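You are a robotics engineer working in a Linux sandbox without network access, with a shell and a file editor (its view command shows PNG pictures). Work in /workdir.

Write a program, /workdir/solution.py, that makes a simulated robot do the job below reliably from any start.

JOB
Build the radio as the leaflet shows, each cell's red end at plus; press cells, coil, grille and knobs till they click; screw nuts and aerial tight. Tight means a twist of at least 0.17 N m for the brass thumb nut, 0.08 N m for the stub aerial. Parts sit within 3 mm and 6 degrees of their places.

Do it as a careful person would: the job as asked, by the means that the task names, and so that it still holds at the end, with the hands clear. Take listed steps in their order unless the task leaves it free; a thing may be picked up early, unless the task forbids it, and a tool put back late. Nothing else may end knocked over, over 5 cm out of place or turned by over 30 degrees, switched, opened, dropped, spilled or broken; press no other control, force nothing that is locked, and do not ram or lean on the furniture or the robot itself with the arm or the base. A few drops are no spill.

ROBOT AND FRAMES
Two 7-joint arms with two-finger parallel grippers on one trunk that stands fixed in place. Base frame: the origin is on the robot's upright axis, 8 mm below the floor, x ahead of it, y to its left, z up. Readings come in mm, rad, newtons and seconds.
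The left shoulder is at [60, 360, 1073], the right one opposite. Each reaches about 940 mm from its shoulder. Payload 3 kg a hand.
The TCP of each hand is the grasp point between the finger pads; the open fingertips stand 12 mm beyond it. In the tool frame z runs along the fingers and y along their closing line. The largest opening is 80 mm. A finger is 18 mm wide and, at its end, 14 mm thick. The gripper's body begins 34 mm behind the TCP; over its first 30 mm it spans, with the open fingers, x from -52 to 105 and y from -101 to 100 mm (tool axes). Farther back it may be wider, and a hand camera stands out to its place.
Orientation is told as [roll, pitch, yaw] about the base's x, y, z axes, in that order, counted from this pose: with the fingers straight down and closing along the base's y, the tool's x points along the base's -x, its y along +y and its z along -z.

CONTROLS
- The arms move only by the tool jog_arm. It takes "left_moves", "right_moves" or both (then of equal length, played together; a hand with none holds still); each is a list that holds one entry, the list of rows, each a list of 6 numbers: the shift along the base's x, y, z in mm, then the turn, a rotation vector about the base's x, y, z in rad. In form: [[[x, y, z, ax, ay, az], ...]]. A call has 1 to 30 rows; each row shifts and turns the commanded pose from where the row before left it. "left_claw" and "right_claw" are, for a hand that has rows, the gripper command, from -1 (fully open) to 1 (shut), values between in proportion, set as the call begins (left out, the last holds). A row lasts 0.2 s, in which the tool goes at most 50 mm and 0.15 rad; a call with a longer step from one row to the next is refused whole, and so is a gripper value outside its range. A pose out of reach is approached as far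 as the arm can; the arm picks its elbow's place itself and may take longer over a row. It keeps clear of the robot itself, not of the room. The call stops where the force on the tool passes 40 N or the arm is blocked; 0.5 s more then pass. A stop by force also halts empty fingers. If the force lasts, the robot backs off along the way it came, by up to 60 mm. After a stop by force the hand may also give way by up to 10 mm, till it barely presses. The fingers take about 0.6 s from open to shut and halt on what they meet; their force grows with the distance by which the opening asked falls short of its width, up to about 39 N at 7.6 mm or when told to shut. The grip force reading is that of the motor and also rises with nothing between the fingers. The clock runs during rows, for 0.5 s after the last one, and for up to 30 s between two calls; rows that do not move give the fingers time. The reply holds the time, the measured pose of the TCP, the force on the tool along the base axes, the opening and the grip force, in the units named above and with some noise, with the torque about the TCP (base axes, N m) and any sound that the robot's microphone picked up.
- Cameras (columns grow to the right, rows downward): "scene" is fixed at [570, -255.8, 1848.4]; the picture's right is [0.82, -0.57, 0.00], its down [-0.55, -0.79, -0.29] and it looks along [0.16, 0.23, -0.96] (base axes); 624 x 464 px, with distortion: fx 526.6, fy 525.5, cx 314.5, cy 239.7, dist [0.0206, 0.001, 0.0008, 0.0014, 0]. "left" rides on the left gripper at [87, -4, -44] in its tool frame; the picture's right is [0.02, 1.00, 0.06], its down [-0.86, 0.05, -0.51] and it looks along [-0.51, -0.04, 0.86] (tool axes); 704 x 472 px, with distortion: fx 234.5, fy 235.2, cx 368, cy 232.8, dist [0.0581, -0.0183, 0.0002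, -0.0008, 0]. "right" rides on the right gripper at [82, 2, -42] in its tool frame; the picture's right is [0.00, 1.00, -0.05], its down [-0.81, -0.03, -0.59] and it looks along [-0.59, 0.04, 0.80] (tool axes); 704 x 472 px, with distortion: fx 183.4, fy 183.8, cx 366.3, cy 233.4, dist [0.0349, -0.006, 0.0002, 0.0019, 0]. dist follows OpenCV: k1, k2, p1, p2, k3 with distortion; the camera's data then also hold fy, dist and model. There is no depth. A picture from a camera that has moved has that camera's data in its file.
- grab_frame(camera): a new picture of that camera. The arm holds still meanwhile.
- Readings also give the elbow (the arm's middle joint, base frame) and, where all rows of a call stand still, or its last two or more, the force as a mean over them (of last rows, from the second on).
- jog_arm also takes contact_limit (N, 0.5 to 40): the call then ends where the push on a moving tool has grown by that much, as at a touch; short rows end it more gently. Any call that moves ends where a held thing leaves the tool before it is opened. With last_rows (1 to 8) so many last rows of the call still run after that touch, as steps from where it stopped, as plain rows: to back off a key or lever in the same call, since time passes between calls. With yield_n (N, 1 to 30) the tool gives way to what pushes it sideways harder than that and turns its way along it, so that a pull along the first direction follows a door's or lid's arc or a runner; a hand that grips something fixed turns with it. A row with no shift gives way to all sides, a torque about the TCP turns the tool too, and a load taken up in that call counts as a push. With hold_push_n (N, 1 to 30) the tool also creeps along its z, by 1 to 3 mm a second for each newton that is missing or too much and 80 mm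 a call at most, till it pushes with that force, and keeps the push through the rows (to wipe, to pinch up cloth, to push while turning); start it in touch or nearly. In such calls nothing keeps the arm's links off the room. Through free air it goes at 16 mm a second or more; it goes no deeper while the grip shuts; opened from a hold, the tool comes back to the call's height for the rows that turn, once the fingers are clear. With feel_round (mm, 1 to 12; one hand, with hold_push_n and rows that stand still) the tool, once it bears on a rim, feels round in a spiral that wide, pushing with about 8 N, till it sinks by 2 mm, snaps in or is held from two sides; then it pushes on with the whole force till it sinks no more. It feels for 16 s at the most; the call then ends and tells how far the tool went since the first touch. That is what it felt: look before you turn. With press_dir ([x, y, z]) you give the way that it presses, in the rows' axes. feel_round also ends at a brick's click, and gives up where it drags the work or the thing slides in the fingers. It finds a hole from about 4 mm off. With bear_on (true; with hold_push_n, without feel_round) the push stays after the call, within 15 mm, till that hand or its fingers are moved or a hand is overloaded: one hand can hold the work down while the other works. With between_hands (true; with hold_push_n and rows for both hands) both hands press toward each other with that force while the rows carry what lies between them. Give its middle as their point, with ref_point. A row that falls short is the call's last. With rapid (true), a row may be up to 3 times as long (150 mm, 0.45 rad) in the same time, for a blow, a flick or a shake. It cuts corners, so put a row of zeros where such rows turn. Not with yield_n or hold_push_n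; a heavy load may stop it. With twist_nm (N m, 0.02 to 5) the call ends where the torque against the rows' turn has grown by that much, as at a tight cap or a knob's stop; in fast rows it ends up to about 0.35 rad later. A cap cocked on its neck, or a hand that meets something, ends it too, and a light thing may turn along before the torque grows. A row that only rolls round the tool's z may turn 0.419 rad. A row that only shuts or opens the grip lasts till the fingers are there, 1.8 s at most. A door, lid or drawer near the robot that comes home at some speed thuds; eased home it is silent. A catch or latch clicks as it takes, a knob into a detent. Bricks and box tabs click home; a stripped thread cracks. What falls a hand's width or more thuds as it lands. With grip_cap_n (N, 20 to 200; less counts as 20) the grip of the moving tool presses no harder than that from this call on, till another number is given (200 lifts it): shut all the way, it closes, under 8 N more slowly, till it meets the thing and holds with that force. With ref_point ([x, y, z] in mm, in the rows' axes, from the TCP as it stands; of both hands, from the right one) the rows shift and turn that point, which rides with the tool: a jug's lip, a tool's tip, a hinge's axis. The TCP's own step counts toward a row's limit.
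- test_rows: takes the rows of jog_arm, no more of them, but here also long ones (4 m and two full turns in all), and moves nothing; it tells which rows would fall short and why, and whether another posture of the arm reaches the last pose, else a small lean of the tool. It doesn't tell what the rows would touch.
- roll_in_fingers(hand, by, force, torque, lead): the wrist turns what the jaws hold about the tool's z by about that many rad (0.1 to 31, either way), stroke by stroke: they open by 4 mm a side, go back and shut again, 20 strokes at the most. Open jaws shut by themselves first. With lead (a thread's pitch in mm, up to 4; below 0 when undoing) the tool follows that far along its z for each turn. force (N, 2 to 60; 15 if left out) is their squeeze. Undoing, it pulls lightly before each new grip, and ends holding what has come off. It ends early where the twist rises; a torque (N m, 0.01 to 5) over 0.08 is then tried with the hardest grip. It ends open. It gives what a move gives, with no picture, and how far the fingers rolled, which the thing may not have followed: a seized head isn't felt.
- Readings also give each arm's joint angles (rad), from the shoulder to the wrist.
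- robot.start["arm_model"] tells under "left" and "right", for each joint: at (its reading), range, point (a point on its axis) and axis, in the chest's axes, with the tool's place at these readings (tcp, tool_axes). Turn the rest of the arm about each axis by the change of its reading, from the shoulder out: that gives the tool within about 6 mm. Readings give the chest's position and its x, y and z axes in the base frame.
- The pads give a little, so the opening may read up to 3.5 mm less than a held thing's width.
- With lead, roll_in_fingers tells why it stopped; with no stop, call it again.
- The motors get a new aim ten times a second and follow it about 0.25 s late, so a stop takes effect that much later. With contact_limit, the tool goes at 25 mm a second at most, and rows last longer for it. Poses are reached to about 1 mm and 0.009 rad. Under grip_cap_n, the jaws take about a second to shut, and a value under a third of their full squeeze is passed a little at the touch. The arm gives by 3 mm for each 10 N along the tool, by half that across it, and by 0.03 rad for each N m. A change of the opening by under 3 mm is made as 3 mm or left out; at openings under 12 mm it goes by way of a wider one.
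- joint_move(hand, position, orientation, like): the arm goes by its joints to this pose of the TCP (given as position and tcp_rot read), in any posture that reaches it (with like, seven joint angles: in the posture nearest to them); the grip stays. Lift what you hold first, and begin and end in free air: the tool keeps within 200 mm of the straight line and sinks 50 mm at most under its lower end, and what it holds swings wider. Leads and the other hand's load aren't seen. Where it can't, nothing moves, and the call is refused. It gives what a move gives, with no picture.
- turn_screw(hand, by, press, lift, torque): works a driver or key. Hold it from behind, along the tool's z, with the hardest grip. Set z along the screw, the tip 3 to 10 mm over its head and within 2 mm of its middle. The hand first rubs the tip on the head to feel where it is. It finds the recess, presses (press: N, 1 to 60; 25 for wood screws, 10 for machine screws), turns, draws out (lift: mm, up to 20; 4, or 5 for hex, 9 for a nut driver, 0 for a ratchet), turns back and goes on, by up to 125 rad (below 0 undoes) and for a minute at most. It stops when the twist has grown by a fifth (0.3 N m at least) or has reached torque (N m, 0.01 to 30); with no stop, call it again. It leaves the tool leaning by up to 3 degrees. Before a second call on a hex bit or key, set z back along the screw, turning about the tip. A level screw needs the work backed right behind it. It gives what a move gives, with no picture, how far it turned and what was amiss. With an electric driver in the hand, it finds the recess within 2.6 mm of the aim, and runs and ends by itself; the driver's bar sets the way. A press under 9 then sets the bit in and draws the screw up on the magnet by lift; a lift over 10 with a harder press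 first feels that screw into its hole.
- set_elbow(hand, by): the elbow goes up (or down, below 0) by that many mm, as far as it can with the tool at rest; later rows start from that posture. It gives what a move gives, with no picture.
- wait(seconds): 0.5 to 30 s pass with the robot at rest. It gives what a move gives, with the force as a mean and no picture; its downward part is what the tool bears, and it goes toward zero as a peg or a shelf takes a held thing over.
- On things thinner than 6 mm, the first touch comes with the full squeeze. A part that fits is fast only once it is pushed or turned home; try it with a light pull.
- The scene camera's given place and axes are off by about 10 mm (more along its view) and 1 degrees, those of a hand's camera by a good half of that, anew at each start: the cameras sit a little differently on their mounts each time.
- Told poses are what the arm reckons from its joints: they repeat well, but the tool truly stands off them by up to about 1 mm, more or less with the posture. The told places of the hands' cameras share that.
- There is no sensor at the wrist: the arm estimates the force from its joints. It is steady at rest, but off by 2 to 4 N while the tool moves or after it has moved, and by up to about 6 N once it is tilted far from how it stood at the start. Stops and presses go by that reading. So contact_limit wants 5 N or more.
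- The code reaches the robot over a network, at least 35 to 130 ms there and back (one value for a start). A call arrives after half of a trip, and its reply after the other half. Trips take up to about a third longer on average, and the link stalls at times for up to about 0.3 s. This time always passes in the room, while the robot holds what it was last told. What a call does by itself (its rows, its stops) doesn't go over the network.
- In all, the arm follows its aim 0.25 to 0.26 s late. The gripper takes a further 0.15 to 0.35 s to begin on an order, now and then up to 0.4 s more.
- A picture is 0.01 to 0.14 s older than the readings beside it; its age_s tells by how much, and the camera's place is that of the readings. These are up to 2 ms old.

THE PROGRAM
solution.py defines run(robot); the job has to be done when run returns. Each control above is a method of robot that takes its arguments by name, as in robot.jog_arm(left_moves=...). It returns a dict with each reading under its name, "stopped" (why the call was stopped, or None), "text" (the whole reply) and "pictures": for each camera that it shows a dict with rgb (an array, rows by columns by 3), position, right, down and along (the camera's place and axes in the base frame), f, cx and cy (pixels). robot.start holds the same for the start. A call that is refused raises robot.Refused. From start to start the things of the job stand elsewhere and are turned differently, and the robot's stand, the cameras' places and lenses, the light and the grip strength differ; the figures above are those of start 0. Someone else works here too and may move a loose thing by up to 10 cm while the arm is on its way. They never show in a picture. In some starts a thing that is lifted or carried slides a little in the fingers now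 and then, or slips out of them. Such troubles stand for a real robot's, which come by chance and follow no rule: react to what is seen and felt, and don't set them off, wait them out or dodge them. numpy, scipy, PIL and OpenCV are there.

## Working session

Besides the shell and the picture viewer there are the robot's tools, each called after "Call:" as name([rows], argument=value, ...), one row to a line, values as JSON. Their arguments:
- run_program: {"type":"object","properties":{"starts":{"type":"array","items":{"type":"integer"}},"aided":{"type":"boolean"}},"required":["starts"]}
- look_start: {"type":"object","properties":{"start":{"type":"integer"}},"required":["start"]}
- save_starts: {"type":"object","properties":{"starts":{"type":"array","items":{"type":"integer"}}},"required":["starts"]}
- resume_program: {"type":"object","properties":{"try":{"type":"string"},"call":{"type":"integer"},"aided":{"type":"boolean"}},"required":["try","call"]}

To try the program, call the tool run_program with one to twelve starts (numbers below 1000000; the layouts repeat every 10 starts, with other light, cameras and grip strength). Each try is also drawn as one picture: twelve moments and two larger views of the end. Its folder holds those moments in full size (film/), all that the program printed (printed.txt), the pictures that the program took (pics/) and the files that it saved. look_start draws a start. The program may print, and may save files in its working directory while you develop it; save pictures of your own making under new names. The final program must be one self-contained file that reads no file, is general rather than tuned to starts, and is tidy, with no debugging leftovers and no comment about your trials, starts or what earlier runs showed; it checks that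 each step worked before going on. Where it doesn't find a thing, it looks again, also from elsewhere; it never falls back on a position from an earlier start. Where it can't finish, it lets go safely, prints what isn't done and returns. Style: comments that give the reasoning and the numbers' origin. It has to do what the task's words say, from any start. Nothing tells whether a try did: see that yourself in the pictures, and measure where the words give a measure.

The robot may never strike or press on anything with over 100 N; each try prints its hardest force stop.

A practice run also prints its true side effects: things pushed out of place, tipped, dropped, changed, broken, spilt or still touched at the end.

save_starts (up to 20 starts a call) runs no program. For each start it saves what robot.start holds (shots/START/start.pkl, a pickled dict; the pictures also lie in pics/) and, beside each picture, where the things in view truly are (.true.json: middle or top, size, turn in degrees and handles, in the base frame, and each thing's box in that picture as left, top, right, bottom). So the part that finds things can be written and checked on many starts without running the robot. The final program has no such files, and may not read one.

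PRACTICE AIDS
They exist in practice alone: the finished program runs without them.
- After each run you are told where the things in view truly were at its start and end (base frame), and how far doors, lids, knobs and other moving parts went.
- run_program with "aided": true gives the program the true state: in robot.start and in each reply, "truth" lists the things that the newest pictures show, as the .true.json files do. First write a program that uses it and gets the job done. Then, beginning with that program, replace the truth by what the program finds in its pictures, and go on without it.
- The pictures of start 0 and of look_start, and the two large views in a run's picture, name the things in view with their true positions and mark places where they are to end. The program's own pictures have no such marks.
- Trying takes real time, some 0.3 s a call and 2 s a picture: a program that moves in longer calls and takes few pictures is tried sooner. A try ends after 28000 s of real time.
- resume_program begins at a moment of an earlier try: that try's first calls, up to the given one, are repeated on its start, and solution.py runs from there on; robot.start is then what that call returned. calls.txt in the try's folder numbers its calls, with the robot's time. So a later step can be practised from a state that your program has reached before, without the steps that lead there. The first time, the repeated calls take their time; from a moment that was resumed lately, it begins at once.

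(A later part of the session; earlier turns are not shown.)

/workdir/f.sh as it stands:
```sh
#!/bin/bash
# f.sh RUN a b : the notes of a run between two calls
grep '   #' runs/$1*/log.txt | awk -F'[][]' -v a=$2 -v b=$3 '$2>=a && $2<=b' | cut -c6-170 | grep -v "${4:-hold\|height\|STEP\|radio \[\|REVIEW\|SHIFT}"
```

Call:
run_program(starts=[1700,1701,1702,1703,1704,1705,1706,1707,1708,1709])

```text
start 1700: the program ran to its end; ended at 1239 s after 592 calls; force stops 0; side effects: none; picture: runs/050_start1700/film.png
truly, at the start (base frame, mm): radio back shell middle [747.0, -40.0, 766.0], turned -104.0 degrees; red choke middle [652.0, -223.0, 751.0], turned 122.0 degrees; round radio speaker middle [793.0, 118.0, 752.0], turned -81.0 degrees; blue radio board middle [784.0, 282.0, 762.0], turned -101.0 degrees; green radio board middle [846.0, 207.0, 762.0], turned -83.0 degrees; radio front shell middle [901.0, -325.0, 759.0], turned -118.0 degrees; copper aerial coil middle [645.0, 253.0, 745.0], turned -68.0 degrees; purple laptop cell middle [600.0, 155.0, 746.0], turned -112.0 degrees; purple laptop cell middle [675.0, 170.0, 746.0], turned -102.0 degrees; brass thumb nut middle [629.0, -186.0, 745.0], turned -92.0 degrees; brass thumb nut middle [594.0, -290.0, 745.0], turned -104.0 degrees; black speaker grille middle [906.0, 108.0, 745.0], turned -114.0 degrees; red radio knob middle [736.0, 136.0, 746.0], turned -97.0 degrees; white radio knob middle [766.0, -273.0, 746.0], turned -51.0 degrees; stub aerial middle [658.0, -370.0, 772.0], turned -116.0 degrees; green screwdriver middle [804.0, -490.0, 749.0], turned -9.0 degrees
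truly, at the end (base frame, mm): radio back shell middle [649.0, -31.0, 766.0], turned -89.0 degrees; blue radio board middle [614.0, -44.0, 770.0], turned -89.0 degrees; radio front shell middle [649.0, -31.0, 775.0], turned -89.0 degrees; brass thumb nut middle [703.0, -132.0, 790.0], turned -132.0 degrees; brass thumb nut middle [595.0, 70.0, 790.0], turned -100.0 degrees; black speaker grille middle [648.0, 31.0, 788.0], turned -85.0 degrees; red radio knob middle [614.0, -44.0, 792.0], turned -84.0 degrees; white radio knob middle [615.0, -109.0, 792.0], turned -33.0 degrees; stub aerial middle [697.0, 70.0, 819.0], turned -81.0 degrees; round silver motor middle [631.0, -574.0, 764.0], turned -84.0 degrees; teal block battery middle [730.0, -577.0, 761.0], turned -50.0 degrees; white phone charger middle [718.0, -659.0, 751.0], turned -158.0 degrees; green screwdriver middle [804.0, -490.0, 749.0], turned -9.0 degrees; tall blue capacitor middle [834.0, -683.0, 758.0], turned -67.0 degrees; porcelain lamp holder middle [831.0, 492.0, 752.0], turned -66.0 degrees; black lamp collar middle [857.0, 581.0, 752.0], turned -96.0 degrees
[592] The radio is built.

start 1701: the program ran to its end; ended at 1261 s after 624 calls; force stops 0; side effects: none; picture: runs/050_start1701/film.png
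truly, at the start (base frame, mm): radio back shell middle [792.0, 19.0, 761.0], turned -107.0 degrees; red choke middle [742.0, -219.0, 746.0], turned 34.0 degrees; round radio speaker middle [802.0, 250.0, 747.0], turned -89.0 degrees; blue radio board middle [743.0, 330.0, 757.0], turned -69.0 degrees; green radio board middle [843.0, 332.0, 757.0], turned -126.0 degrees; radio front shell middle [867.0, -260.0, 754.0], turned -79.0 degrees; copper aerial coil middle [596.0, -109.0, 740.0], turned 83.0 degrees; purple laptop cell middle [577.0, 107.0, 741.0], turned 110.0 degrees; purple laptop cell middle [669.0, 302.0, 741.0], turned -88.0 degrees; brass thumb nut middle [581.0, 284.0, 740.0], turned -76.0 degrees; brass thumb nut middle [672.0, -138.0, 740.0], turned -60.0 degrees; black speaker grille middle [889.0, 253.0, 740.0], turned -84.0 degrees; red radio knob middle [648.0, 232.0, 741.0], turned -102.0 degrees; white radio knob middle [642.0, -248.0, 741.0], turned -76.0 degrees; stub aerial middle [663.0, -320.0, 767.0], turned -57.0 degrees; porcelain lamp holder middle [735.0, 548.0, 747.0], turned -123.0 degrees
truly, at the end (base frame, mm): radio back shell middle [710.0, 31.0, 761.0], turned -106.0 degrees; radio front shell middle [710.0, 31.0, 770.0], turned -106.0 degrees; brass thumb nut middle [689.0, 144.0, 785.0], turned -95.0 degrees; brass thumb nut middle [731.0, -81.0, 785.0], turned -117.0 degrees; black speaker grille middle [727.0, 91.0, 783.0], turned -86.0 degrees; red radio knob middle [672.0, 29.0, 787.0], turned -118.0 degrees; white radio knob middle [653.0, -33.0, 787.0], turned -62.0 degrees; stub aerial middle [786.0, 113.0, 814.0], turned -25.0 degrees; round silver motor middle [627.0, -551.0, 759.0], turned -121.0 degrees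; porcelain lamp holder middle [738.0, 625.0, 747.0], turned -105.0 degrees; porcelain lamp holder middle [735.0, 548.0, 747.0], turned -123.0 degrees; teal block battery middle [692.0, -462.0, 756.0], turned -116.0 degrees; white phone charger middle [753.0, -547.0, 746.0], turned -55.0 degrees; tall blue capacitor middle [827.0, -592.0, 753.0], turned -94.0 degrees; blue marker middle [843.0, -500.0, 742.0], turned 6.0 degrees; green screwdriver middle [852.0, -435.0, 744.0], turned 3.0 degrees
[358] Trying again: the right arm was stopped: stopped in row 2 (right hand): the held thing left the tool; the commanded pose is now the measured one.
[624] The radio is built.

start 1702: the program ran to its end; ended at 1276 s after 619 calls; force stops 0; side effects: none; picture: runs/050_start1702/film.png
truly, at the start (base frame, mm): radio back shell middle [731.0, -1.0, 765.0], turned -85.0 degrees; red choke middle [693.0, -159.0, 750.0], turned -68.0 degrees; round radio speaker middle [779.0, 185.0, 751.0], turned -90.0 degrees; blue radio board middle [754.0, 301.0, 761.0], turned -78.0 degrees; green radio board middle [847.0, 336.0, 761.0], turned -76.0 degrees; radio front shell middle [839.0, -281.0, 758.0], turned -89.0 degrees; copper aerial coil middle [613.0, 127.0, 744.0], turned -76.0 degrees; purple laptop cell middle [587.0, 253.0, 745.0], turned -105.0 degrees; purple laptop cell middle [699.0, 273.0, 745.0], turned -75.0 degrees; brass thumb nut middle [593.0, -164.0, 744.0], turned -81.0 degrees; brass thumb nut middle [677.0, -230.0, 744.0], turned -106.0 degrees; black speaker grille middle [872.0, 194.0, 744.0], turned -73.0 degrees; red radio knob middle [713.0, -212.0, 745.0], turned -110.0 degrees; white radio knob middle [683.0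, 156.0, 745.0], turned -61.0 degrees; stub aerial middle [597.0, -308.0, 771.0], turned -114.0 degrees; teal block battery middle [639.0, -471.0, 760.0], turned -58.0 degrees
truly, at the end (base frame, mm): radio back shell middle [638.0, -1.0, 765.0], turned -90.0 degrees; green radio board middle [602.0, -79.0, 769.0], turned -90.0 degrees; radio front shell middle [638.0, -1.0, 774.0], turned -90.0 degrees; brass thumb nut middle [587.0, 101.0, 789.0], turned -86.0 degrees; brass thumb nut middle [690.0, -103.0, 789.0], turned -132.0 degrees; black speaker grille middle [638.0, 61.0, 786.0], turned -88.0 degrees; red radio knob middle [603.0, -12.0, 791.0], turned -156.0 degrees; white radio knob middle [602.0, -79.0, 791.0], turned -61.0 degrees; stub aerial middle [688.0, 99.0, 818.0], turned -79.0 degrees; round silver motor middle [671.0, -556.0, 763.0], turned -140.0 degrees; porcelain lamp holder middle [702.0, 596.0, 751.0], turned -76.0 degrees; teal block battery middle [639.0, -471.0, 760.0], turned -58.0 degrees; porcelain lamp holder middle [722.0, 689.0, 751.0], turned -33.0 degrees; white phone charger middle [760.0, -583.0, 750.0], turned -62.0 degrees; green screwdriver middle [806.0, -452.0, 748.0], turned 6.0 degrees; tall blue capacitor middle [833.0, -564.0, 757.0], turned -103.0 degrees
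[619] The radio is built.

start 1703: the program ran to its end; ended at 3146 s after 2398 calls; force stops 0; side effects: none; picture: runs/050_start1703/film.png
truly, at the start (base frame, mm): radio back shell middle [669.0, 46.0, 764.0], turned -90.0 degrees; red choke middle [729.0, -127.0, 749.0], turned 85.0 degrees; round radio speaker middle [776.0, 247.0, 750.0], turned -75.0 degrees; blue radio board middle [767.0, 341.0, 760.0], turned -93.0 degrees; green radio board middle [890.0, 303.0, 760.0], turned -67.0 degrees; radio front shell middle [846.0, -239.0, 757.0], turned -82.0 degrees; copper aerial coil middle [684.0, 348.0, 743.0], turned 101.0 degrees; purple laptop cell middle [556.0, 332.0, 744.0], turned -86.0 degrees; purple laptop cell middle [565.0, 135.0, 744.0], turned 80.0 degrees; brass thumb nut middle [810.0, -52.0, 743.0], turned -110.0 degrees; brass thumb nut middle [627.0, -225.0, 743.0], turned -41.0 degrees; black speaker grille middle [817.0, 184.0, 743.0], turned -64.0 degrees; red radio knob middle [634.0, -152.0, 744.0], turned -97.0 degrees; white radio knob middle [670.0, 250.0, 744.0], turned -95.0 degrees; stub aerial middle [632.0, -297.0, 770.0], turned -121.0 degrees; green screwdriver middle [907.0, -421.0, 747.0], turned 6.0 degrees
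truly, at the end (base frame, mm): radio back shell middle [670.0, 46.0, 764.0], turned -90.0 degrees; blue radio board middle [635.0, 35.0, 773.0], turned -79.0 degrees; green radio board middle [634.0, -32.0, 768.0], turned -90.0 degrees; radio front shell middle [669.0, 46.0, 773.0], turned -90.0 degrees; brass thumb nut middle [722.0, -56.0, 788.0], turned -161.0 degrees; brass thumb nut middle [618.0, 148.0, 788.0], turned -4.0 degrees; black speaker grille middle [669.0, 108.0, 785.0], turned -94.0 degrees; red radio knob middle [708.0, -130.0, 744.0], turned -172.0 degrees; white radio knob middle [670.0, 250.0, 744.0], turned -95.0 degrees; stub aerial middle [632.0, -297.0, 770.0], turned -121.0 degrees; round silver motor middle [633.0, -593.0, 762.0], turned -147.0 degrees; teal block battery middle [681.0, -522.0, 759.0], turned -20.0 degrees; porcelain lamp holder middle [697.0, 588.0, 750.0], turned -142.0 degrees; porcelain lamp holder middle [710.0, 687.0, 750.0], turned -83.0 degrees; white phone charger middle [746.0, -537.0, 749.0], turned -71.0 degrees; black lamp collar middle [778.0, 656.0, 750.0], turned -138.0 degrees
[364] Trying again: the right arm was stopped: stopped in row 12 (right hand): the held thing left the tool; the commanded pose is now the measured one.
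[683] Trying again: the red knob doesn't go into its place.
[720] Trying again: the red knob isn't where it was.
[891] Trying again: the red knob doesn't go into its place.
[1055] Trying again: the red knob doesn't go into its place.
[1220] Trying again: the red knob doesn't go into its place.
[1381] Trying again: the red knob doesn't go into its place.
[1544] Trying again: the red knob doesn't go into its place.
[1707] Trying again: the red knob doesn't go into its place.
[1876] Trying again: the red knob doesn't go into its place.
[2046] Trying again: the red knob doesn't go into its place.
[2224] Trying again: the red knob doesn't go into its place.
[2387] Trying again: the red knob doesn't go into its place.
[2387] Given up: no attempt worked.
[2398] Not fitted: red knob, white knob, aerial

start 1704: the program ran to its end; ended at 1457 s after 718 calls; force stops 0; side effects: none; picture: runs/050_start1704/film.png
truly, at the start (base frame, mm): radio back shell middle [771.0, -98.0, 761.0], turned -83.0 degrees; red choke middle [617.0, -169.0, 747.0], turned 42.0 degrees; round radio speaker middle [807.0, 117.0, 748.0], turned -90.0 degrees; blue radio board middle [903.0, 231.0, 758.0], turned -74.0 degrees; green radio board middle [763.0, 229.0, 758.0], turned -123.0 degrees; radio front shell middle [853.0, -377.0, 755.0], turned -92.0 degrees; copper aerial coil middle [677.0, 230.0, 741.0], turned -114.0 degrees; purple laptop cell middle [696.0, 117.0, 742.0], turned 84.0 degrees; purple laptop cell middle [609.0, 154.0, 742.0], turned 88.0 degrees; brass thumb nut middle [613.0, -218.0, 741.0], turned -81.0 degrees; brass thumb nut middle [635.0, -278.0, 741.0], turned -86.0 degrees; black speaker grille middle [894.0, 141.0, 741.0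], turned -99.0 degrees; red radio knob middle [735.0, 63.0, 742.0], turned -100.0 degrees; white radio knob middle [727.0, -332.0, 742.0], turned -104.0 degrees; stub aerial middle [613.0, -330.0, 768.0], turned -108.0 degrees; teal block battery middle [665.0, -560.0, 757.0], turned -101.0 degrees
truly, at the end (base frame, mm): radio back shell middle [675.0, -63.0, 761.0], turned -82.0 degrees; blue radio board middle [641.0, -80.0, 766.0], turned -82.0 degrees; radio front shell middle [675.0, -63.0, 771.0], turned -82.0 degrees; brass thumb nut middle [740.0, -157.0, 785.0], turned -76.0 degrees; brass thumb nut middle [610.0, 32.0, 785.0], turned -54.0 degrees; black speaker grille middle [667.0, -2.0, 783.0], turned -120.0 degrees; red radio knob middle [641.0, -80.0, 788.0], turned -122.0 degrees; white radio knob middle [650.0, -145.0, 788.0], turned -96.0 degrees; stub aerial middle [711.0, 43.0, 815.0], turned -69.0 degrees; round silver motor middle [622.0, -616.0, 760.0], turned -149.0 degrees; teal block battery middle [665.0, -560.0, 757.0], turned -101.0 degrees; white phone charger middle [709.0, -637.0, 747.0], turned -79.0 degrees; green screwdriver middle [814.0, -535.0, 745.0], turned 7.0 degrees; tall blue capacitor middle [814.0, -677.0, 754.0], turned -89.0 degrees; porcelain lamp holder middle [794.0, 454.0, 748.0], turned -52.0 degrees; blue marker middle [856.0, -596.0, 743.0], turned 9.0 degrees
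[172] Trying again: the cell isn't where it was.
[718] The radio is built.

start 1705: the program ran to its end; ended at 2711 s after 1260 calls; force stops 0; side effects: radio nut on the floor; picture: runs/050_start1705/film.png
truly, at the start (base frame, mm): radio back shell middle [729.0, -70.0, 753.0], turned -87.0 degrees; red choke middle [726.0, -253.0, 739.0], turned 141.0 degrees; round radio speaker middle [869.0, 49.0, 740.0], turned -84.0 degrees; blue radio board middle [758.0, 221.0, 750.0], turned -44.0 degrees; green radio board middle [841.0, 244.0, 750.0], turned -95.0 degrees; radio front shell middle [922.0, -328.0, 747.0], turned -80.0 degrees; copper aerial coil middle [607.0, -324.0, 733.0], turned 15.0 degrees; purple laptop cell middle [604.0, 183.0, 734.0], turned -126.0 degrees; purple laptop cell middle [670.0, 212.0, 734.0], turned -83.0 degrees; brass thumb nut middle [587.0, -151.0, 733.0], turned -96.0 degrees; brass thumb nut middle [636.0, 87.0, 733.0], turned -105.0 degrees; black speaker grille middle [890.0, 154.0, 733.0], turned -93.0 degrees; red radio knob middle [742.0, 89.0, 734.0], turned -52.0 degrees; white radio knob middle [643.0, -219.0, 734.0], turned -110.0 degrees; stub aerial middle [739.0, -405.0, 760.0], turned -95.0 degrees; teal block battery middle [697.0, -521.0, 749.0], turned -53.0 degrees
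truly, at the end (base frame, mm): radio back shell middle [686.0, -62.0, 753.0], turned -89.0 degrees; round radio speaker middle [686.0, 0.0, 752.0], turned -54.0 degrees; blue radio board middle [651.0, -75.0, 758.0], turned -89.0 degrees; green radio board middle [651.0, -141.0, 758.0], turned -89.0 degrees; radio front shell middle [686.0, -62.0, 763.0], turned -89.0 degrees; brass thumb nut middle [633.0, 39.0, 777.0], turned -138.0 degrees; black speaker grille middle [890.0, 154.0, 733.0], turned -93.0 degrees; red radio knob middle [742.0, 89.0, 734.0], turned -52.0 degrees; white radio knob middle [643.0, -219.0, 734.0], turned -110.0 degrees; stub aerial middle [676.0, -407.0, 760.0], turned -95.0 degrees; round silver motor middle [626.0, -680.0, 752.0], turned -82.0 degrees; teal block battery middle [697.0, -521.0, 749.0], turned -53.0 degrees; porcelain lamp holder middle [755.0, 568.0, 740.0], turned -39.0 degrees; white phone charger middle [764.0, -681.0, 739.0], turned -56.0 degrees; green screwdriver middle [803.0, -545.0, 737.0], turned 48.0 degrees; tall blue capacitor middle [814.0, -647.0, 746.0], turned -84.0 degrees
[411] Trying again: the right arm was stopped: stopped in row 3 (right hand): the held thing left the tool; the commanded pose is now the measured one.
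[459] Trying again: the right arm was stopped: stopped in row 3 (right hand): the held thing left the tool; the commanded pose is now the measured one.
[565] Trying again: the nut isn't to be seen.
[638] Trying again: the nut isn't to be seen.
[697] Trying again: the nut isn't to be seen.
[756] Trying again: the nut isn't to be seen.
[828] Trying again: the nut isn't to be seen.
[888] Trying again: the nut isn't to be seen.
[950] Trying again: the nut isn't to be seen.
[1009] Trying again: the nut isn't to be seen.
[1069] Trying again: the nut isn't to be seen.
[1128] Trying again: the nut isn't to be seen.
[1198] Trying again: the nut isn't to be seen.
[1258] Trying again: the nut isn't to be seen.
[1258] Given up: no attempt worked.
[1260] Not fitted: nut, grille, red knob, white knob, aerial

start 1706: the program ran to its end; ended at 1402 s after 658 calls; force stops 0; side effects: none; picture: runs/050_start1706/film.png
truly, at the start (base frame, mm): radio back shell middle [659.0, -7.0, 764.0], turned -76.0 degrees; red choke middle [529.0, -186.0, 749.0], turned -61.0 degrees; round radio speaker middle [752.0, 198.0, 750.0], turned -90.0 degrees; blue radio board middle [916.0, 136.0, 760.0], turned -99.0 degrees; green radio board middle [720.0, 321.0, 760.0], turned -79.0 degrees; radio front shell middle [770.0, -268.0, 757.0], turned -73.0 degrees; copper aerial coil middle [554.0, 246.0, 743.0], turned 76.0 degrees; purple laptop cell middle [670.0, 270.0, 744.0], turned 111.0 degrees; purple laptop cell middle [589.0, 180.0, 744.0], turned -97.0 degrees; brass thumb nut middle [573.0, -70.0, 743.0], turned -120.0 degrees; brass thumb nut middle [518.0, -239.0, 743.0], turned -70.0 degrees; black speaker grille middle [836.0, 70.0, 743.0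], turned -90.0 degrees; red radio knob middle [526.0, 32.0, 744.0], turned -83.0 degrees; white radio knob middle [638.0, -213.0, 744.0], turned -119.0 degrees; stub aerial middle [644.0, -308.0, 770.0], turned -114.0 degrees; leaflet middle [996.0, -131.0, 868.0], turned -89.0 degrees
truly, at the end (base frame, mm): radio back shell middle [659.0, -8.0, 764.0], turned -76.0 degrees; blue radio board middle [627.0, -28.0, 768.0], turned -76.0 degrees; radio front shell middle [659.0, -8.0, 773.0], turned -76.0 degrees; brass thumb nut middle [734.0, -94.0, 788.0], turned -89.0 degrees; brass thumb nut middle [584.0, 79.0, 788.0], turned -41.0 degrees; black speaker grille middle [644.0, 53.0, 785.0], turned -151.0 degrees; red radio knob middle [627.0, -28.0, 790.0], turned -159.0 degrees; white radio knob middle [643.0, -92.0, 790.0], turned -105.0 degrees; stub aerial middle [683.0, 102.0, 817.0], turned -93.0 degrees; round silver motor middle [542.0, -571.0, 762.0], turned -148.0 degrees; white phone charger middle [651.0, -585.0, 749.0], turned -79.0 degrees; teal block battery middle [615.0, -504.0, 759.0], turned -56.0 degrees; tall blue capacitor middle [712.0, -623.0, 756.0], turned -70.0 degrees; porcelain lamp holder middle [730.0, 572.0, 750.0], turned -144.0 degrees; dark red scent bottle middle [772.0, -635.0, 769.0], turned -103.0 degrees; porcelain lamp holder middle [757.0, 672.0, 750.0], turned -153.0 degrees
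[196] Trying again: the left arm was stopped: stopped in row 5 (left hand): the held thing left the tool; the commanded pose is now the measured one.
[288] Trying again: the green board isn't where it was.
[658] The radio is built.

start 1707: the program ran to its end; ended at 1394 s after 721 calls; force stops 0; side effects: none; picture: runs/050_start1707/film.png
truly, at the start (base frame, mm): radio back shell middle [804.0, -55.0, 761.0], turned -82.0 degrees; red choke middle [656.0, -88.0, 746.0], turned -106.0 degrees; round radio speaker middle [742.0, 112.0, 747.0], turned -69.0 degrees; blue radio board middle [776.0, 261.0, 757.0], turned -68.0 degrees; green radio board middle [904.0, 241.0, 757.0], turned -80.0 degrees; radio front shell middle [874.0, -351.0, 754.0], turned -105.0 degrees; copper aerial coil middle [662.0, -188.0, 740.0], turned 177.0 degrees; purple laptop cell middle [616.0, 131.0, 741.0], turned -93.0 degrees; purple laptop cell middle [653.0, 232.0, 741.0], turned -22.0 degrees; brass thumb nut middle [636.0, -256.0, 740.0], turned -62.0 degrees; brass thumb nut middle [686.0, 126.0, 740.0], turned -105.0 degrees; black speaker grille middle [854.0, 126.0, 740.0], turned -102.0 degrees; red radio knob middle [761.0, -258.0, 741.0], turned -95.0 degrees; white radio knob middle [670.0, 44.0, 741.0], turned -91.0 degrees; stub aerial middle [710.0, -328.0, 767.0], turned -133.0 degrees; porcelain lamp holder middle [723.0, 529.0, 747.0], turned -137.0 degrees
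truly, at the end (base frame, mm): radio back shell middle [698.0, -77.0, 761.0], turned -81.0 degrees; round radio speaker middle [690.0, -16.0, 759.0], turned -30.0 degrees; blue radio board middle [665.0, -94.0, 765.0], turned -81.0 degrees; green radio board middle [675.0, -159.0, 765.0], turned -81.0 degrees; radio front shell middle [699.0, -77.0, 770.0], turned -81.0 degrees; brass thumb nut middle [631.0, 16.0, 785.0], turned -49.0 degrees; brass thumb nut middle [766.0, -169.0, 785.0], turned -110.0 degrees; black speaker grille middle [690.0, -15.0, 782.0], turned -122.0 degrees; red radio knob middle [665.0, -94.0, 787.0], turned -56.0 degrees; white radio knob middle [675.0, -159.0, 787.0], turned -112.0 degrees; stub aerial middle [733.0, 30.0, 814.0], turned -108.0 degrees; round silver motor middle [678.0, -651.0, 759.0], turned -61.0 degrees; teal block battery middle [709.0, -549.0, 756.0], turned -121.0 degrees; porcelain lamp holder middle [739.0, 605.0, 747.0], turned -96.0 degrees; porcelain lamp holder middle [723.0, 529.0, 747.0], turned -137.0 degrees; white phone charger middle [833.0, -607.0, 746.0], turned -92.0 degrees
[721] The radio is built.

start 1708: the program ran to its end; ended at 1264 s after 586 calls; force stops 0; side effects: none; picture: runs/050_start1708/film.png
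truly, at the start (base frame, mm): radio back shell middle [708.0, 21.0, 755.0], turned -80.0 degrees; red choke middle [643.0, -170.0, 740.0], turned -92.0 degrees; round radio speaker middle [763.0, 207.0, 741.0], turned -92.0 degrees; blue radio board middle [880.0, 256.0, 751.0], turned -93.0 degrees; green radio board middle [816.0, 330.0, 751.0], turned -58.0 degrees; radio front shell middle [799.0, -242.0, 748.0], turned -84.0 degrees; copper aerial coil middle [577.0, -125.0, 734.0], turned -164.0 degrees; purple laptop cell middle [516.0, 265.0, 735.0], turned -85.0 degrees; purple laptop cell middle [641.0, 304.0, 735.0], turned -28.0 degrees; brass thumb nut middle [588.0, 163.0, 734.0], turned -69.0 degrees; brass thumb nut middle [566.0, -167.0, 734.0], turned -93.0 degrees; black speaker grille middle [837.0, 112.0, 734.0], turned -61.0 degrees; red radio knob middle [619.0, -253.0, 735.0], turned -101.0 degrees; white radio knob middle [629.0, 195.0, 735.0], turned -67.0 degrees; stub aerial middle [575.0, -283.0, 761.0], turned -117.0 degrees; porcelain lamp holder middle [721.0, 550.0, 741.0], turned -94.0 degrees
truly, at the end (base frame, mm): radio back shell middle [697.0, 17.0, 755.0], turned -87.0 degrees; radio front shell middle [697.0, 17.0, 764.0], turned -87.0 degrees; brass thumb nut middle [754.0, -83.0, 779.0], turned -19.0 degrees; brass thumb nut middle [640.0, 116.0, 779.0], turned -84.0 degrees; black speaker grille middle [694.0, 79.0, 776.0], turned -14.0 degrees; red radio knob middle [662.0, 4.0, 781.0], turned -82.0 degrees; white radio knob middle [665.0, -63.0, 781.0], turned -109.0 degrees; stub aerial middle [742.0, 120.0, 808.0], turned -76.0 degrees; round silver motor middle [585.0, -581.0, 753.0], turned -135.0 degrees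; teal block battery middle [646.0, -559.0, 750.0], turned -70.0 degrees; porcelain lamp holder middle [643.0, 660.0, 741.0], turned -134.0 degrees; white phone charger middle [697.0, -531.0, 740.0], turned -69.0 degrees; porcelain lamp holder middle [721.0, 550.0, 741.0], turned -94.0 degrees; black lamp collar middle [737.0, 638.0, 741.0], turned -106.0 degrees; tall blue capacitor middle [805.0, -600.0, 747.0], turned -91.0 degrees; brown switch dome middle [815.0, 574.0, 739.0], turned -74.0 degrees
[586] The radio is built.

start 1709: the program ran to its end; ended at 1662 s after 794 calls; force stops 0; side effects: none; picture: runs/050_start1709/film.png
truly, at the start (base frame, mm): radio back shell middle [725.0, 78.0, 765.0], turned -102.0 degrees; red choke middle [602.0, -75.0, 750.0], turned -79.0 degrees; round radio speaker middle [781.0, 242.0, 751.0], turned -101.0 degrees; blue radio board middle [929.0, 292.0, 761.0], turned 63.0 degrees; green radio board middle [844.0, 351.0, 761.0], turned 87.0 degrees; radio front shell middle [857.0, -258.0, 758.0], turned -109.0 degrees; copper aerial coil middle [605.0, 84.0, 744.0], turned -84.0 degrees; purple laptop cell middle [549.0, 342.0, 745.0], turned -91.0 degrees; purple laptop cell middle [653.0, 316.0, 745.0], turned -33.0 degrees; brass thumb nut middle [579.0, -147.0, 744.0], turned -91.0 degrees; brass thumb nut middle [666.0, -210.0, 744.0], turned -85.0 degrees; black speaker grille middle [862.0, 200.0, 744.0], turned -62.0 degrees; red radio knob middle [637.0, -178.0, 745.0], turned -79.0 degrees; white radio knob middle [705.0, 253.0, 745.0], turned -116.0 degrees; stub aerial middle [693.0, -268.0, 771.0], turned -51.0 degrees; teal block battery middle [687.0, -515.0, 760.0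], turned -125.0 degrees
truly, at the end (base frame, mm): radio back shell middle [696.0, 60.0, 765.0], turned -101.0 degrees; radio front shell middle [696.0, 59.0, 774.0], turned -101.0 degrees; brass thumb nut middle [664.0, 170.0, 789.0], turned -70.0 degrees; brass thumb nut middle [727.0, -50.0, 789.0], turned -124.0 degrees; black speaker grille middle [708.0, 120.0, 786.0], turned 3.0 degrees; red radio knob middle [659.0, 55.0, 791.0], turned -60.0 degrees; white radio knob middle [646.0, -11.0, 791.0], turned -112.0 degrees; stub aerial middle [764.0, 148.0, 818.0], turned -74.0 degrees; round silver motor middle [642.0, -587.0, 763.0], turned -95.0 degrees; teal block battery middle [687.0, -515.0, 760.0], turned -125.0 degrees; white phone charger middle [740.0, -582.0, 750.0], turned -85.0 degrees; porcelain lamp holder middle [740.0, 640.0, 751.0], turned -45.0 degrees; porcelain lamp holder middle [736.0, 729.0, 751.0], turned -111.0 degrees; black lamp collar middle [807.0, 678.0, 751.0], turned -119.0 degrees; tall blue capacitor middle [883.0, -583.0, 757.0], turned -114.0 degrees; white pocket tray middle [828.0, -754.0, 747.0], turned -86.0 degrees
[213] Trying again: the left arm was stopped: stopped in row 6 (left hand): the held thing left the tool; the commanded pose is now the measured one.
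[447] Trying again: the left arm was stopped: stopped in row 1 (left hand): the held thing left the tool; the commanded pose is now the measured one.
[794] The radio is built.
```

```bash
cd /workdir; grep -c leant runs/050*/log.txt | tr '\n' ' '; ./f.sh 050_start1703 290 440 "STEP\|REVIEW\|refit" | cut -c1-130; echo; ./f.sh 050_start1705 395 570 "STEP\|REVIEW" | cut -c1-130
```

```text
runs/050_start1700/log.txt:0 runs/050_start1701/log.txt:0 runs/050_start1702/log.txt:0 runs/050_start1703/log.txt:0 runs/050_start1704/log.txt:0 runs/050_start1705/log.txt:0 runs/050_start1706/log.txt:0 runs/050_start1707/log.txt:0 runs/050_start1708/log.txt:0 runs/050_start1709/log.txt:0 [292] took 18 17.1
[297] hold [-0.6, -0.3, 0.4] [-0.001, -0.0, -0.005] [0.84, 0.82, 0.26]
[297] radio [-0.0, 0.1, 0.1] 0.9
[301] height blue board [-0.5, 0.4, 0.4]
[301] INSERTED blue board calls 9
[305] seated blue board [0.3, 0.7, 0.1] 0.88
[305] height blue board [0.3, 0.7, 0.1]
[305] GOAL front [847.0, -239.0, 737.0] -> [807.0, -269.0, 737.0]
[325] radio [-0.1, -0.1, 0.1] 0.89
[325] seated choke [0.3, -0.3, -0.8] 0.75
[325] height choke [0.3, -0.3, -0.8]
[325] seated speaker [0.8, 0.0, 0.1] 0.93
[325] height speaker [0.8, 0.0, 0.1]
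[325] seated blue board [0.3, 0.6, 0.7] 0.89
[325] height blue board [0.3, 0.6, 0.7]
[325] seated green board [0.1, 0.8, 0.3] 0.82
[325] height green board [0.1, 0.8, 0.3]
[325] take front right [811.0, -265.0, 737.0] lean -0.0 -0.0 [0.0, 20.0, 42.0]
[336] took 24 23.8
[341] hold [-0.1, 0.3, -0.4] [0.005, -0.003, -0.006] [0.86, 0.85, 0.86]
[345] height front [0.3, 0.8, -0.5]
[345] INSERTED front calls 9
[349] seated front [-0.1, 0.4, 0.2] 0.97
[349] height front [-0.1, 0.4, 0.2]
[349] take nut right [628.0, -224.0, 736.0] lean -0.0 -0.0 [0.0, 0.0, 15.0]
[362] took 25 23.5
[364] !! Trying again: the right arm was stopped: stopped in row 12 (right hand): the held thing left the tool; the commanded pose
[386] radio [0.9, 0.9, -0.3] 0.92
[398] FIND nut [620.0, -86.0, 737.0] True 0.87 at [620.5, -85.7, 736.1] tilt 0.0
[398] take nut left [621.0, -86.0, 736.0] lean -0.0 -0.0 [0.0, 0.0, 15.0]
[412] took 25 22.6
[417] hold [0.7, -0.2, -0.5] [0.004, 0.002, -0.0] [0.81, 0.86, 0.89]
[417] radio [-0.4, -0.0, 0.5] 0.85
[425] height nut [-0.3, 1.0, 5.9]
[425] INSERTED nut calls 13
[429] radio [-1.0, 0.2, 0.1] 0.79
[429] seated nut [0.0, 0.2, 3.1] 0.87
[429] height nut [0.0, 0.2, 3.1]
[434] radio [-1.4, 0.2, -0.0] 0.76
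[434] seated nut [0.1, 0.3, 0.1] 0.87
[434] height nut [0.1, 0.3, 0.1]

[398] seated front [0.6, 0.5, 0.8] 0.97
[398] take nut right [587.0, -152.0, 725.0] lean -0.0 -0.0 [0.0, 0.0, 15.0]
[402] refit nut [0.1, 1.1, 0.3] 0.81
[405] refit nut [-0.9, 0.3, 0.9] 0.9
[405] refit nut [0.3, -0.1, -0.2] 0.88
[410] took 25 23.9
[411] !! Trying again: the right arm was stopped: stopped in row 3 (right hand): the held thing left the tool; the commanded pose 
[433] radio [0.3, -0.6, 0.3] 0.8
[445] FIND nut [587.0, -151.0, 726.0] True 0.83 at [587.0, -150.1, 725.8] tilt 0.02
[445] take nut right [587.0, -150.0, 726.0] lean -0.0 -0.0 [0.0, 0.0, 15.0]
[450] refit nut [0.0, -0.2, 0.1] 0.74
[453] refit nut [-0.7, 0.5, 0.7] 0.89
[453] refit nut [0.0, -0.1, 0.0] 0.85
[458] took 25 22.7
[459] !! Trying again: the right arm was stopped: stopped in row 3 (right hand): the held thing left the tool; the commanded pose 
[482] radio [-0.4, 0.7, 0.6] 0.86
[494] FIND nut [586.0, -150.0, 726.0] True 0.35 at [510.1, -66.5, 732.9] tilt 0.94
[507] FIND nut [560.0, -270.0, 726.0] False 0.31 at [509.0, -349.0, 735.5] tilt 1.11
[521] FIND nut [660.0, 70.0, 726.0] False 0.13 at [638.0, 74.2, 760.8] tilt 1.63
[521] take nut right [637.0, 87.0, 725.0] lean -0.0 -0.0 [0.0, 0.0, 15.0]
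[527] refit nut [-0.2, 0.9, 0.1] 0.81
[530] refit nut [-0.0, -0.1, 0.1] 0.81
[534] took 25 22.7
[539] hold [-0.1, 0.2, -0.7] [0.0, -0.0, -0.0] [0.8, 0.83, 0.85]
[539] radio [0.6, 0.3, -0.1] 0.91
[548] height nut [-0.3, 1.6, 6.2]
[548] INSERTED nut calls 14
[552] radio [-0.0, -0.1, 0.4] 0.84
[552] seated nut [-0.7, -0.3, 3.1] 0.85
[552] height nut [-0.7, -0.3, 3.1]
[558] radio [-0.4, -0.0, -0.2] 0.81
[558] seated nut [-0.8, -0.2, 0.1] 0.83
[558] height nut [-0.8, -0.2, 0.1]
[564] radio [-0.2, 0.1, 0.1] 0.85
[564] seated nut [-0.8, -0.2, 0.0] 0.81
[564] height nut [-0.8, -0.2, 0.0]
[565] !! Trying again: the nut isn't to be seen.
```

```bash
cd /workdir && n=$(grep -m1 "take red knob" runs/050_start1703/log.txt | sed 's/.*# \[\([0-9]*\)\].*/\1/'); echo $n; awk -v n=$n '{k=($1=="#")?substr($2,2)+0:$1+0} k>=n+8 && k<=n+50' runs/050_start1703/log.txt | grep -v "2r \[\|grab\|radio \[" | cut -c1-250 | sed 's/jog_ right//; s/j\[[^]]*\]//; s/stopped in row [0-9]* (right hand): the force on the tool/STOP/; s/rpy \[[^]]*\]//; s/, -\?0.0, -\?0.0, -\?0.0\]/]/' | cut -c1-170
```

```text
536
   # [544] refit red knob [-0.1, 0.3, -0.3] 0.67
   # [544] refit red knob [0.0, -0.1, 0.0] 0.74
545  1r [0.0, 0.0, 0.0] {'right_claw': 0.1} -> 1098.3  [634.6, -151.2, 772.8]  F [1.3, 0.0, 1.3] op 35.7 g 0.2 
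546  1r [-0.09, 0.25, 0.0]  -> 1099.1  [634.6, -151.2, 772.8]  F [1.3, 0.0, 1.3] op 35.7 g 0.0 
547  6r [0.0, 0.0, -21.9] {'contact_limit': 7} -> 1100.8  [634.2, -150.3, 751.8]  F [1.8, -0.6, 1.0] op 35.7 g 0.0 
549  1r [0.0, 0.0, 0.0] {'right_claw': 1.0} -> 1103.0  [634.4, -151.1, 751.7]  F [0.7, -0.2, 1.6] op 21.8 g 38.1 
   # [549] took 24 21.8
551  10r [-2.91, 187.48, 46.77, 0.0, 0.0, 0.27]  -> 1107.1  [630.9, 36.4, 828.2]  F [2.0, -3.2, 1.8] op 21.8 g 37.9 
552  1r [0.0, 0.0, -3.75]  -> 1107.9  [631.5, 36.5, 824.6]  F [1.5, -2.0, 1.7] op 21.8 g 38.1 
553  1r [0.0, 0.0, 0.0]  -> 1108.7  [631.6, 36.5, 824.6]  F [1.6, -2.0, 1.8] op 21.8 g 37.6 
   # [554] hold [0.3, 0.4, -0.4] [-0.022, 0.001, 0.0] [0.67, 0.74, 0.82]
561  11r [0.0, 0.0, -15.8] {'contact_limit': 6} -> 1116.1  [633.3, 36.4, 814.5]  F [0.5, -1.6, 1.8] op 21.8 g 38.2 STOP changed by as 
562  6r [0.0, 0.0, 0.0] {'hold_push_n': 6} -> 1117.8  [633.6, 36.8, 814.4]  F [0.3, -0.4, 4.3] op 21.8 g 37.9 
   # [562] height red knob [1.7, 0.8, 16.7]
563  1r [0.0, 0.0, 6.0]  -> 1118.6  [633.2, 36.8, 817.2]  F [0.6, -2.4, 0.5] op 21.8 g 38.3 
564  1r [-1.45, -1.15, 4.26, -0.01, 0.0, 0.0]  -> 1119.3  [631.7, 35.4, 821.5]  F [0.8, -1.8, 0.0] op 21.8 g 38.4 
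565  1r [0.0, 0.0, 0.0]  -> 1120.1  [631.6, 35.4, 821.5]  F [0.7, -1.8, 0.0] op 21.8 g 37.7 
   # [566] hold [-0.2, -0.0, -0.2] [-0.0, 0.0, -0.0] [0.82, 0.82, 0.82]
573  11r [0.0, 0.0, -15.8] {'contact_limit': 6} -> 1127.4  [632.2, 35.7, 814.2]  F [1.1, -0.8, 2.7] op 21.8 g 37.7 STOP changed by as
574  6r [0.0, 0.0, 0.0] {'hold_push_n': 6} -> 1129.1  [632.0, 35.6, 814.1]  F [1.0, -1.1, 5.0] op 21.8 g 37.9 
575  1r [0.0, 0.0, 6.0]  -> 1129.9  [632.2, 34.5, 817.4]  F [-0.4, -0.8, 0.3] op 21.8 g 37.9 
576  1r [0.21, -0.06, 4.33]  -> 1130.6  [632.1, 34.5, 822.0]  F [1.5, -1.4, -0.7] op 21.8 g 37.9 
577  1r [0.0, 0.0, 0.0]  -> 1131.4  [632.2, 34.6, 822.0]  F [1.5, -1.3, -0.6] op 21.8 g 38.4 
   # [578] hold [0.2, 0.1, 0.3] [-0.0, 0.0, 0.0] [0.85, 0.85, 0.85]
585  11r [0.0, 0.0, -15.8] {'contact_limit': 6} -> 1138.7  [632.5, 36.1, 814.2]  F [-0.3, -2.8, 3.1] op 21.8 g 37.6 STOP changed by 
586  6r [0.0, 0.0, 0.0] {'hold_push_n': 6} -> 1140.5  [632.2, 36.0, 814.1]  F [-0.4, -2.9, 6.5] op 21.8 g 38.3 
   # [586] height red knob [0.2, 0.4, 16.5]
```

```bash
cd /workdir && grep "^\(409\|41[0-3]\|45[7-9]\|46[01]\) " runs/050_start1705/log.txt | cut -c1-300 | sed 's/jog_ right//; s/j\[[^]]*\]//; s/rpy \[[^]]*\]//; s/, -\?0.0, -\?0.0, -\?0.0\]/]/'; cat slips.py; python3 slips.py 023 024 028 038 042 050 | cut -c1-150
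```

```text
409  2r [-0.13, -0.05, 1.12]  -> 596.8  [586.6, -150.6, 742.4]  F [-0.1, 1.4, -0.4] op 36.7 g 0.1 
410  1r [0.0, 0.0, 0.0] {'right_claw': 1.0} -> 597.9  [586.6, -150.6, 742.4]  F [0.1, 1.3, -0.4] op 23.9 g 33.1 
411  3r [0.0, 0.0, 51.72]  -> 599.6  [586.2, -150.5, 794.0]  F [-0.1, 0.0, -0.5] op 0.0 g 25.9 stopped in row 3 (right hand): the held thing left the tool; the commanded pose is now the measured one
412  1r [0.0, 0.0, 0.0] {'right_claw': 0.7} -> 600.8  [586.3, -150.4, 794.1]  F [0.0, 0.0, -0.7] op 12.1 g 0.1 
413  4r [0.0, 0.0, 62.37]  -> 602.1  [586.0, -150.4, 857.1]  F [0.0, -0.6, -1.0] op 12.1 g 0.1 
457  2r [-0.96, 0.6, 0.22]  -> 681.5  [586.3, -149.5, 742.0]  F [0.3, 0.3, 1.3] op 37.3 g 0.0 
458  1r [0.0, 0.0, 0.0] {'right_claw': 1.0} -> 682.7  [586.3, -149.6, 742.0]  F [0.5, 0.4, 1.3] op 22.7 g 33.0 
459  3r [0.0, 0.0, 51.76]  -> 684.5  [585.5, -149.5, 794.4]  F [0.2, 1.1, -0.8] op 0.0 g 24.0 stopped in row 3 (right hand): the held thing left the tool; the commanded pose is now the measured one
460  1r [0.0, 0.0, 0.0] {'right_claw': 0.7} -> 685.7  [585.6, -149.5, 794.4]  F [0.2, 1.0, -0.7] op 12.1 g 0.1 heard: thud, thud, thud, thud
461  4r [0.0, 0.0, 61.97]  -> 687.0  [585.1, -150.0, 856.3]  F [-0.2, 0.6, 0.4] op 12.1 g 0.1 heard: thud, thud, thud
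import glob,re,sys
for d in sorted(sum([glob.glob('runs/%s*'%a) for a in sys.argv[1:]],[])):
    L=open(d+'/log.txt').read().split('\n')
    for i,l in enumerate(L):
        if 'left the tool' in l and not l.startswith('   #'):
            tk=[x for x in L[:i] if '] take ' in x][-1]; to=[x for x in L[:i] if '] took ' in x][-1]
            fd=[x for x in L[i:] if '] FIND ' in x][:1]
            n=int(re.search(r'\[(\d+)',to)[1]); g=[x for x in L if x.startswith('%d '%n)][0]
            print(d[5:],tk[5:].split('] ',1)[1],to.split('] ')[1],'g',re.search(r' g ([\d.]+)',g)[1],'| +%d calls'%(int(l.split()[0])-n),l.split('  ->')[0].split(' ',3)[3][:32],re.search('row \d+',l)[0],'|',fd[0].split('True')[-1] if fd else '')
023_start3 take cell left [601.0, 299.0, 744.0] lean -0.0 -0.0 [0.0, 0.0, 5.5] took 17.3 16.6 g 27.4 | +2 calls 30r [75.91, -271.7, 25.14, -0.0, row 1
023_start3 take cell left [602.0, 298.0, 744.0] lean -0.0 -0.0 [0.0, 0.0, 5.5] took 17.3 16.6 g 27.9 | +2 calls 30r [72.6, -262.72, 25.56, -0.0, row 2
023_start5 take cell left [661.0, 195.0, 734.0] lean -0.0 -0.0 [0.0, 0.0, 5.5] took 17.3 16.4 g 37.5 | +2 calls 12r [34.85, -274.86, 25.43, -0.0 row 4
023_start5 take speaker left [869.0, 50.0, 726.0] lean -0.7 -0.7 [0.0, 0.0, 27.0] took 56 54.9 g 37.2 | +2 calls 9r [-179.57, 101.18, -3.3, 0.0,  row 
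023_start6 take cell left [671.0, 270.0, 744.0] lean -0.1 -0.1 [-0.0, 0.0, 7.0] took 17.3 16.5 g 39.7 | +2 calls 8r [-25.09, -15.18, 0.56, 0.0, - row 
023_start6 take nut right [573.0, -69.0, 736.0] lean -0.0 -0.0 [0.0, 0.0, 15.0] took 25 24.1 g 40.3 | +1 calls 2r [0.0, 0.0, 65.54, -0.0, -0.0, row 2 
024_start1100 take speaker left [793.0, 118.0, 738.0] lean -0.0 -0.0 [0.0, 0.0, 28.0] took 56 54.7 g 27.5 | +2 calls 8r [-142.32, -88.35, 20.69, 0.0, 
024_start1103 take nut right [780.0, -106.0, 736.0] lean -0.0 -0.0 [0.0, 0.0, 15.0] took 25 22.6 g 34.0 | +1 calls 2r [0.0, 0.0, 56.08, -0.0, 0.0,  ro
028_start1201 take nut right [673.0, -138.0, 733.0] lean -0.0 -0.0 [0.0, 0.0, 15.0] took 25 23.2 g 34.9 | +2 calls 6r [59.29, 54.02, 33.14, -0.0, 0 ro
028_start1203 take coil left [675.0, 344.0, 743.0] lean -0.0 -0.0 [0.0, 0.0, 6.5] took 15.3 14.7 g 33.8 | +1 calls 1r [0.0, 0.0, 21.25, 0.0, 0.0, 0 ro
028_start1203 take choke right [729.0, -127.0, 736.0] lean -0.0 -0.0 [0.0, 0.0, 26.0] took 28 27.5 g 33.2 | +2 calls 6r [-48.76, 82.12, 25.62, 0.0, 0 
028_start1204 take red knob left [736.0, 63.0, 733.0] lean -0.0 -0.0 [0.0, 0.0, 16.0] took 23.5 21.8 g 36.3 | +3 calls 1r [0.0, 0.0, -19.98, -0.0, -0.
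028_start1204 take nut right [636.0, -277.0, 732.0] lean -0.0 -0.0 [0.0, 0.0, 15.0] took 25 24.2 g 36.3 | +2 calls 17r [-12.26, 319.03, 51.71, -0.0 ro
028_start1205 take choke right [725.0, -254.0, 726.0] lean -0.0 -0.0 [4.0, 0.0, 26.0] took 24 23.7 g 32.2 | +2 calls 10r [-22.76, 105.01, 33.6, -0.0, 
028_start1219 take cell left [549.0, 342.0, 746.0] lean -0.0 -0.0 [0.0, 0.0, 5.5] took 17.3 16.6 g 27.8 | +2 calls 20r [186.61, -309.72, 23.66, 0.0 ro
038_start1400 take nut left [597.0, -176.0, 749.0] lean -0.05 -1.6 [-7.0, 0.0, 8.1] took 25 22.3 g 43.1 | +2 calls 26r [-8.22, -121.18, -35.59, 0.5 ro
038_start1402 take red knob right [674.0, -165.0, 737.0] lean -0.0 -0.0 [0.0, 0.0, 16.0] took 24 22.8 g 26.4 | +1 calls 3r [0.0, 0.0, 62.05, -0.0, -0.
038_start1403 take choke left [618.0, -108.0, 762.0] lean -0.03 3.1 [0.0, -0.0, 10.0] took 28 28.0 g 31.6 | +2 calls 10r [42.29, 108.22, 157.69, -0.0 
042_start1504 take front right [802.0, -367.0, 734.0] lean -0.0 -0.0 [0.0, 20.0, 42.0] took 24 23.8 g 37.9 | +1 calls 2r [0.0, 0.0, 25.24, 0.0, 0.0, -
042_start1509 take choke right [632.0, -103.0, 736.0] lean -0.0 -0.0 [-4.0, 0.0, 26.0] took 24 23.8 g 33.2 | +2 calls 5r [64.35, 69.96, 11.0, -0.0, 0.
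042_start1509 take speaker left [781.0, 242.0, 736.0] lean -0.0 -0.0 [0.0, 0.0, 28.0] took 56 54.9 g 33.0 | +1 calls 2r [0.0, 0.0, 32.0, 0.0, 0.0, 0. 
042_start1509 take grille left [811.0, 270.0, 737.0] lean -0.0 -0.0 [0.0, 0.0, 19.0] took 56 54.2 g 32.9 | +2 calls 9r [-80.79, -154.76, 41.48, 0.0, r/workdir/slips.py:9: SyntaxWarning: invalid escape sequence '\d'
  print(d[5:],tk[5:].split('] ',1)[1],to.split('] ')[1],'g',re.search(r' g ([\d.]+)',g)[1],'| +%d calls'%(int(l.split()[0])-n),l.split('  ->')[0].split(' ',3)[3][:32],re.search('row \d+',l)[0],'|',fd[0].split('True')[-1] if fd else '')
Traceback (most recent call last):
<unknown>:1: SyntaxWarning: invalid escape sequence '\d'
  File "/workdir/slips.py", line 9, in <module>
    print(d[5:],tk[5:].split('] ',1)[1],to.split('] ')[1],'g',re.search(r' g ([\d.]+)',g)[1],'| +%d calls'%(int(l.split()[0])-n),l.split('  ->')[0].split(' ',3)[3][:32],re.search('row \d+',l)[0],'|',fd[0].split('True')[-1] if fd else '')
                                                              ~~~~~~~~~~~~~~~~~~~~~~~~~~~^^^
TypeError: 'NoneType' object is not subscriptable
```

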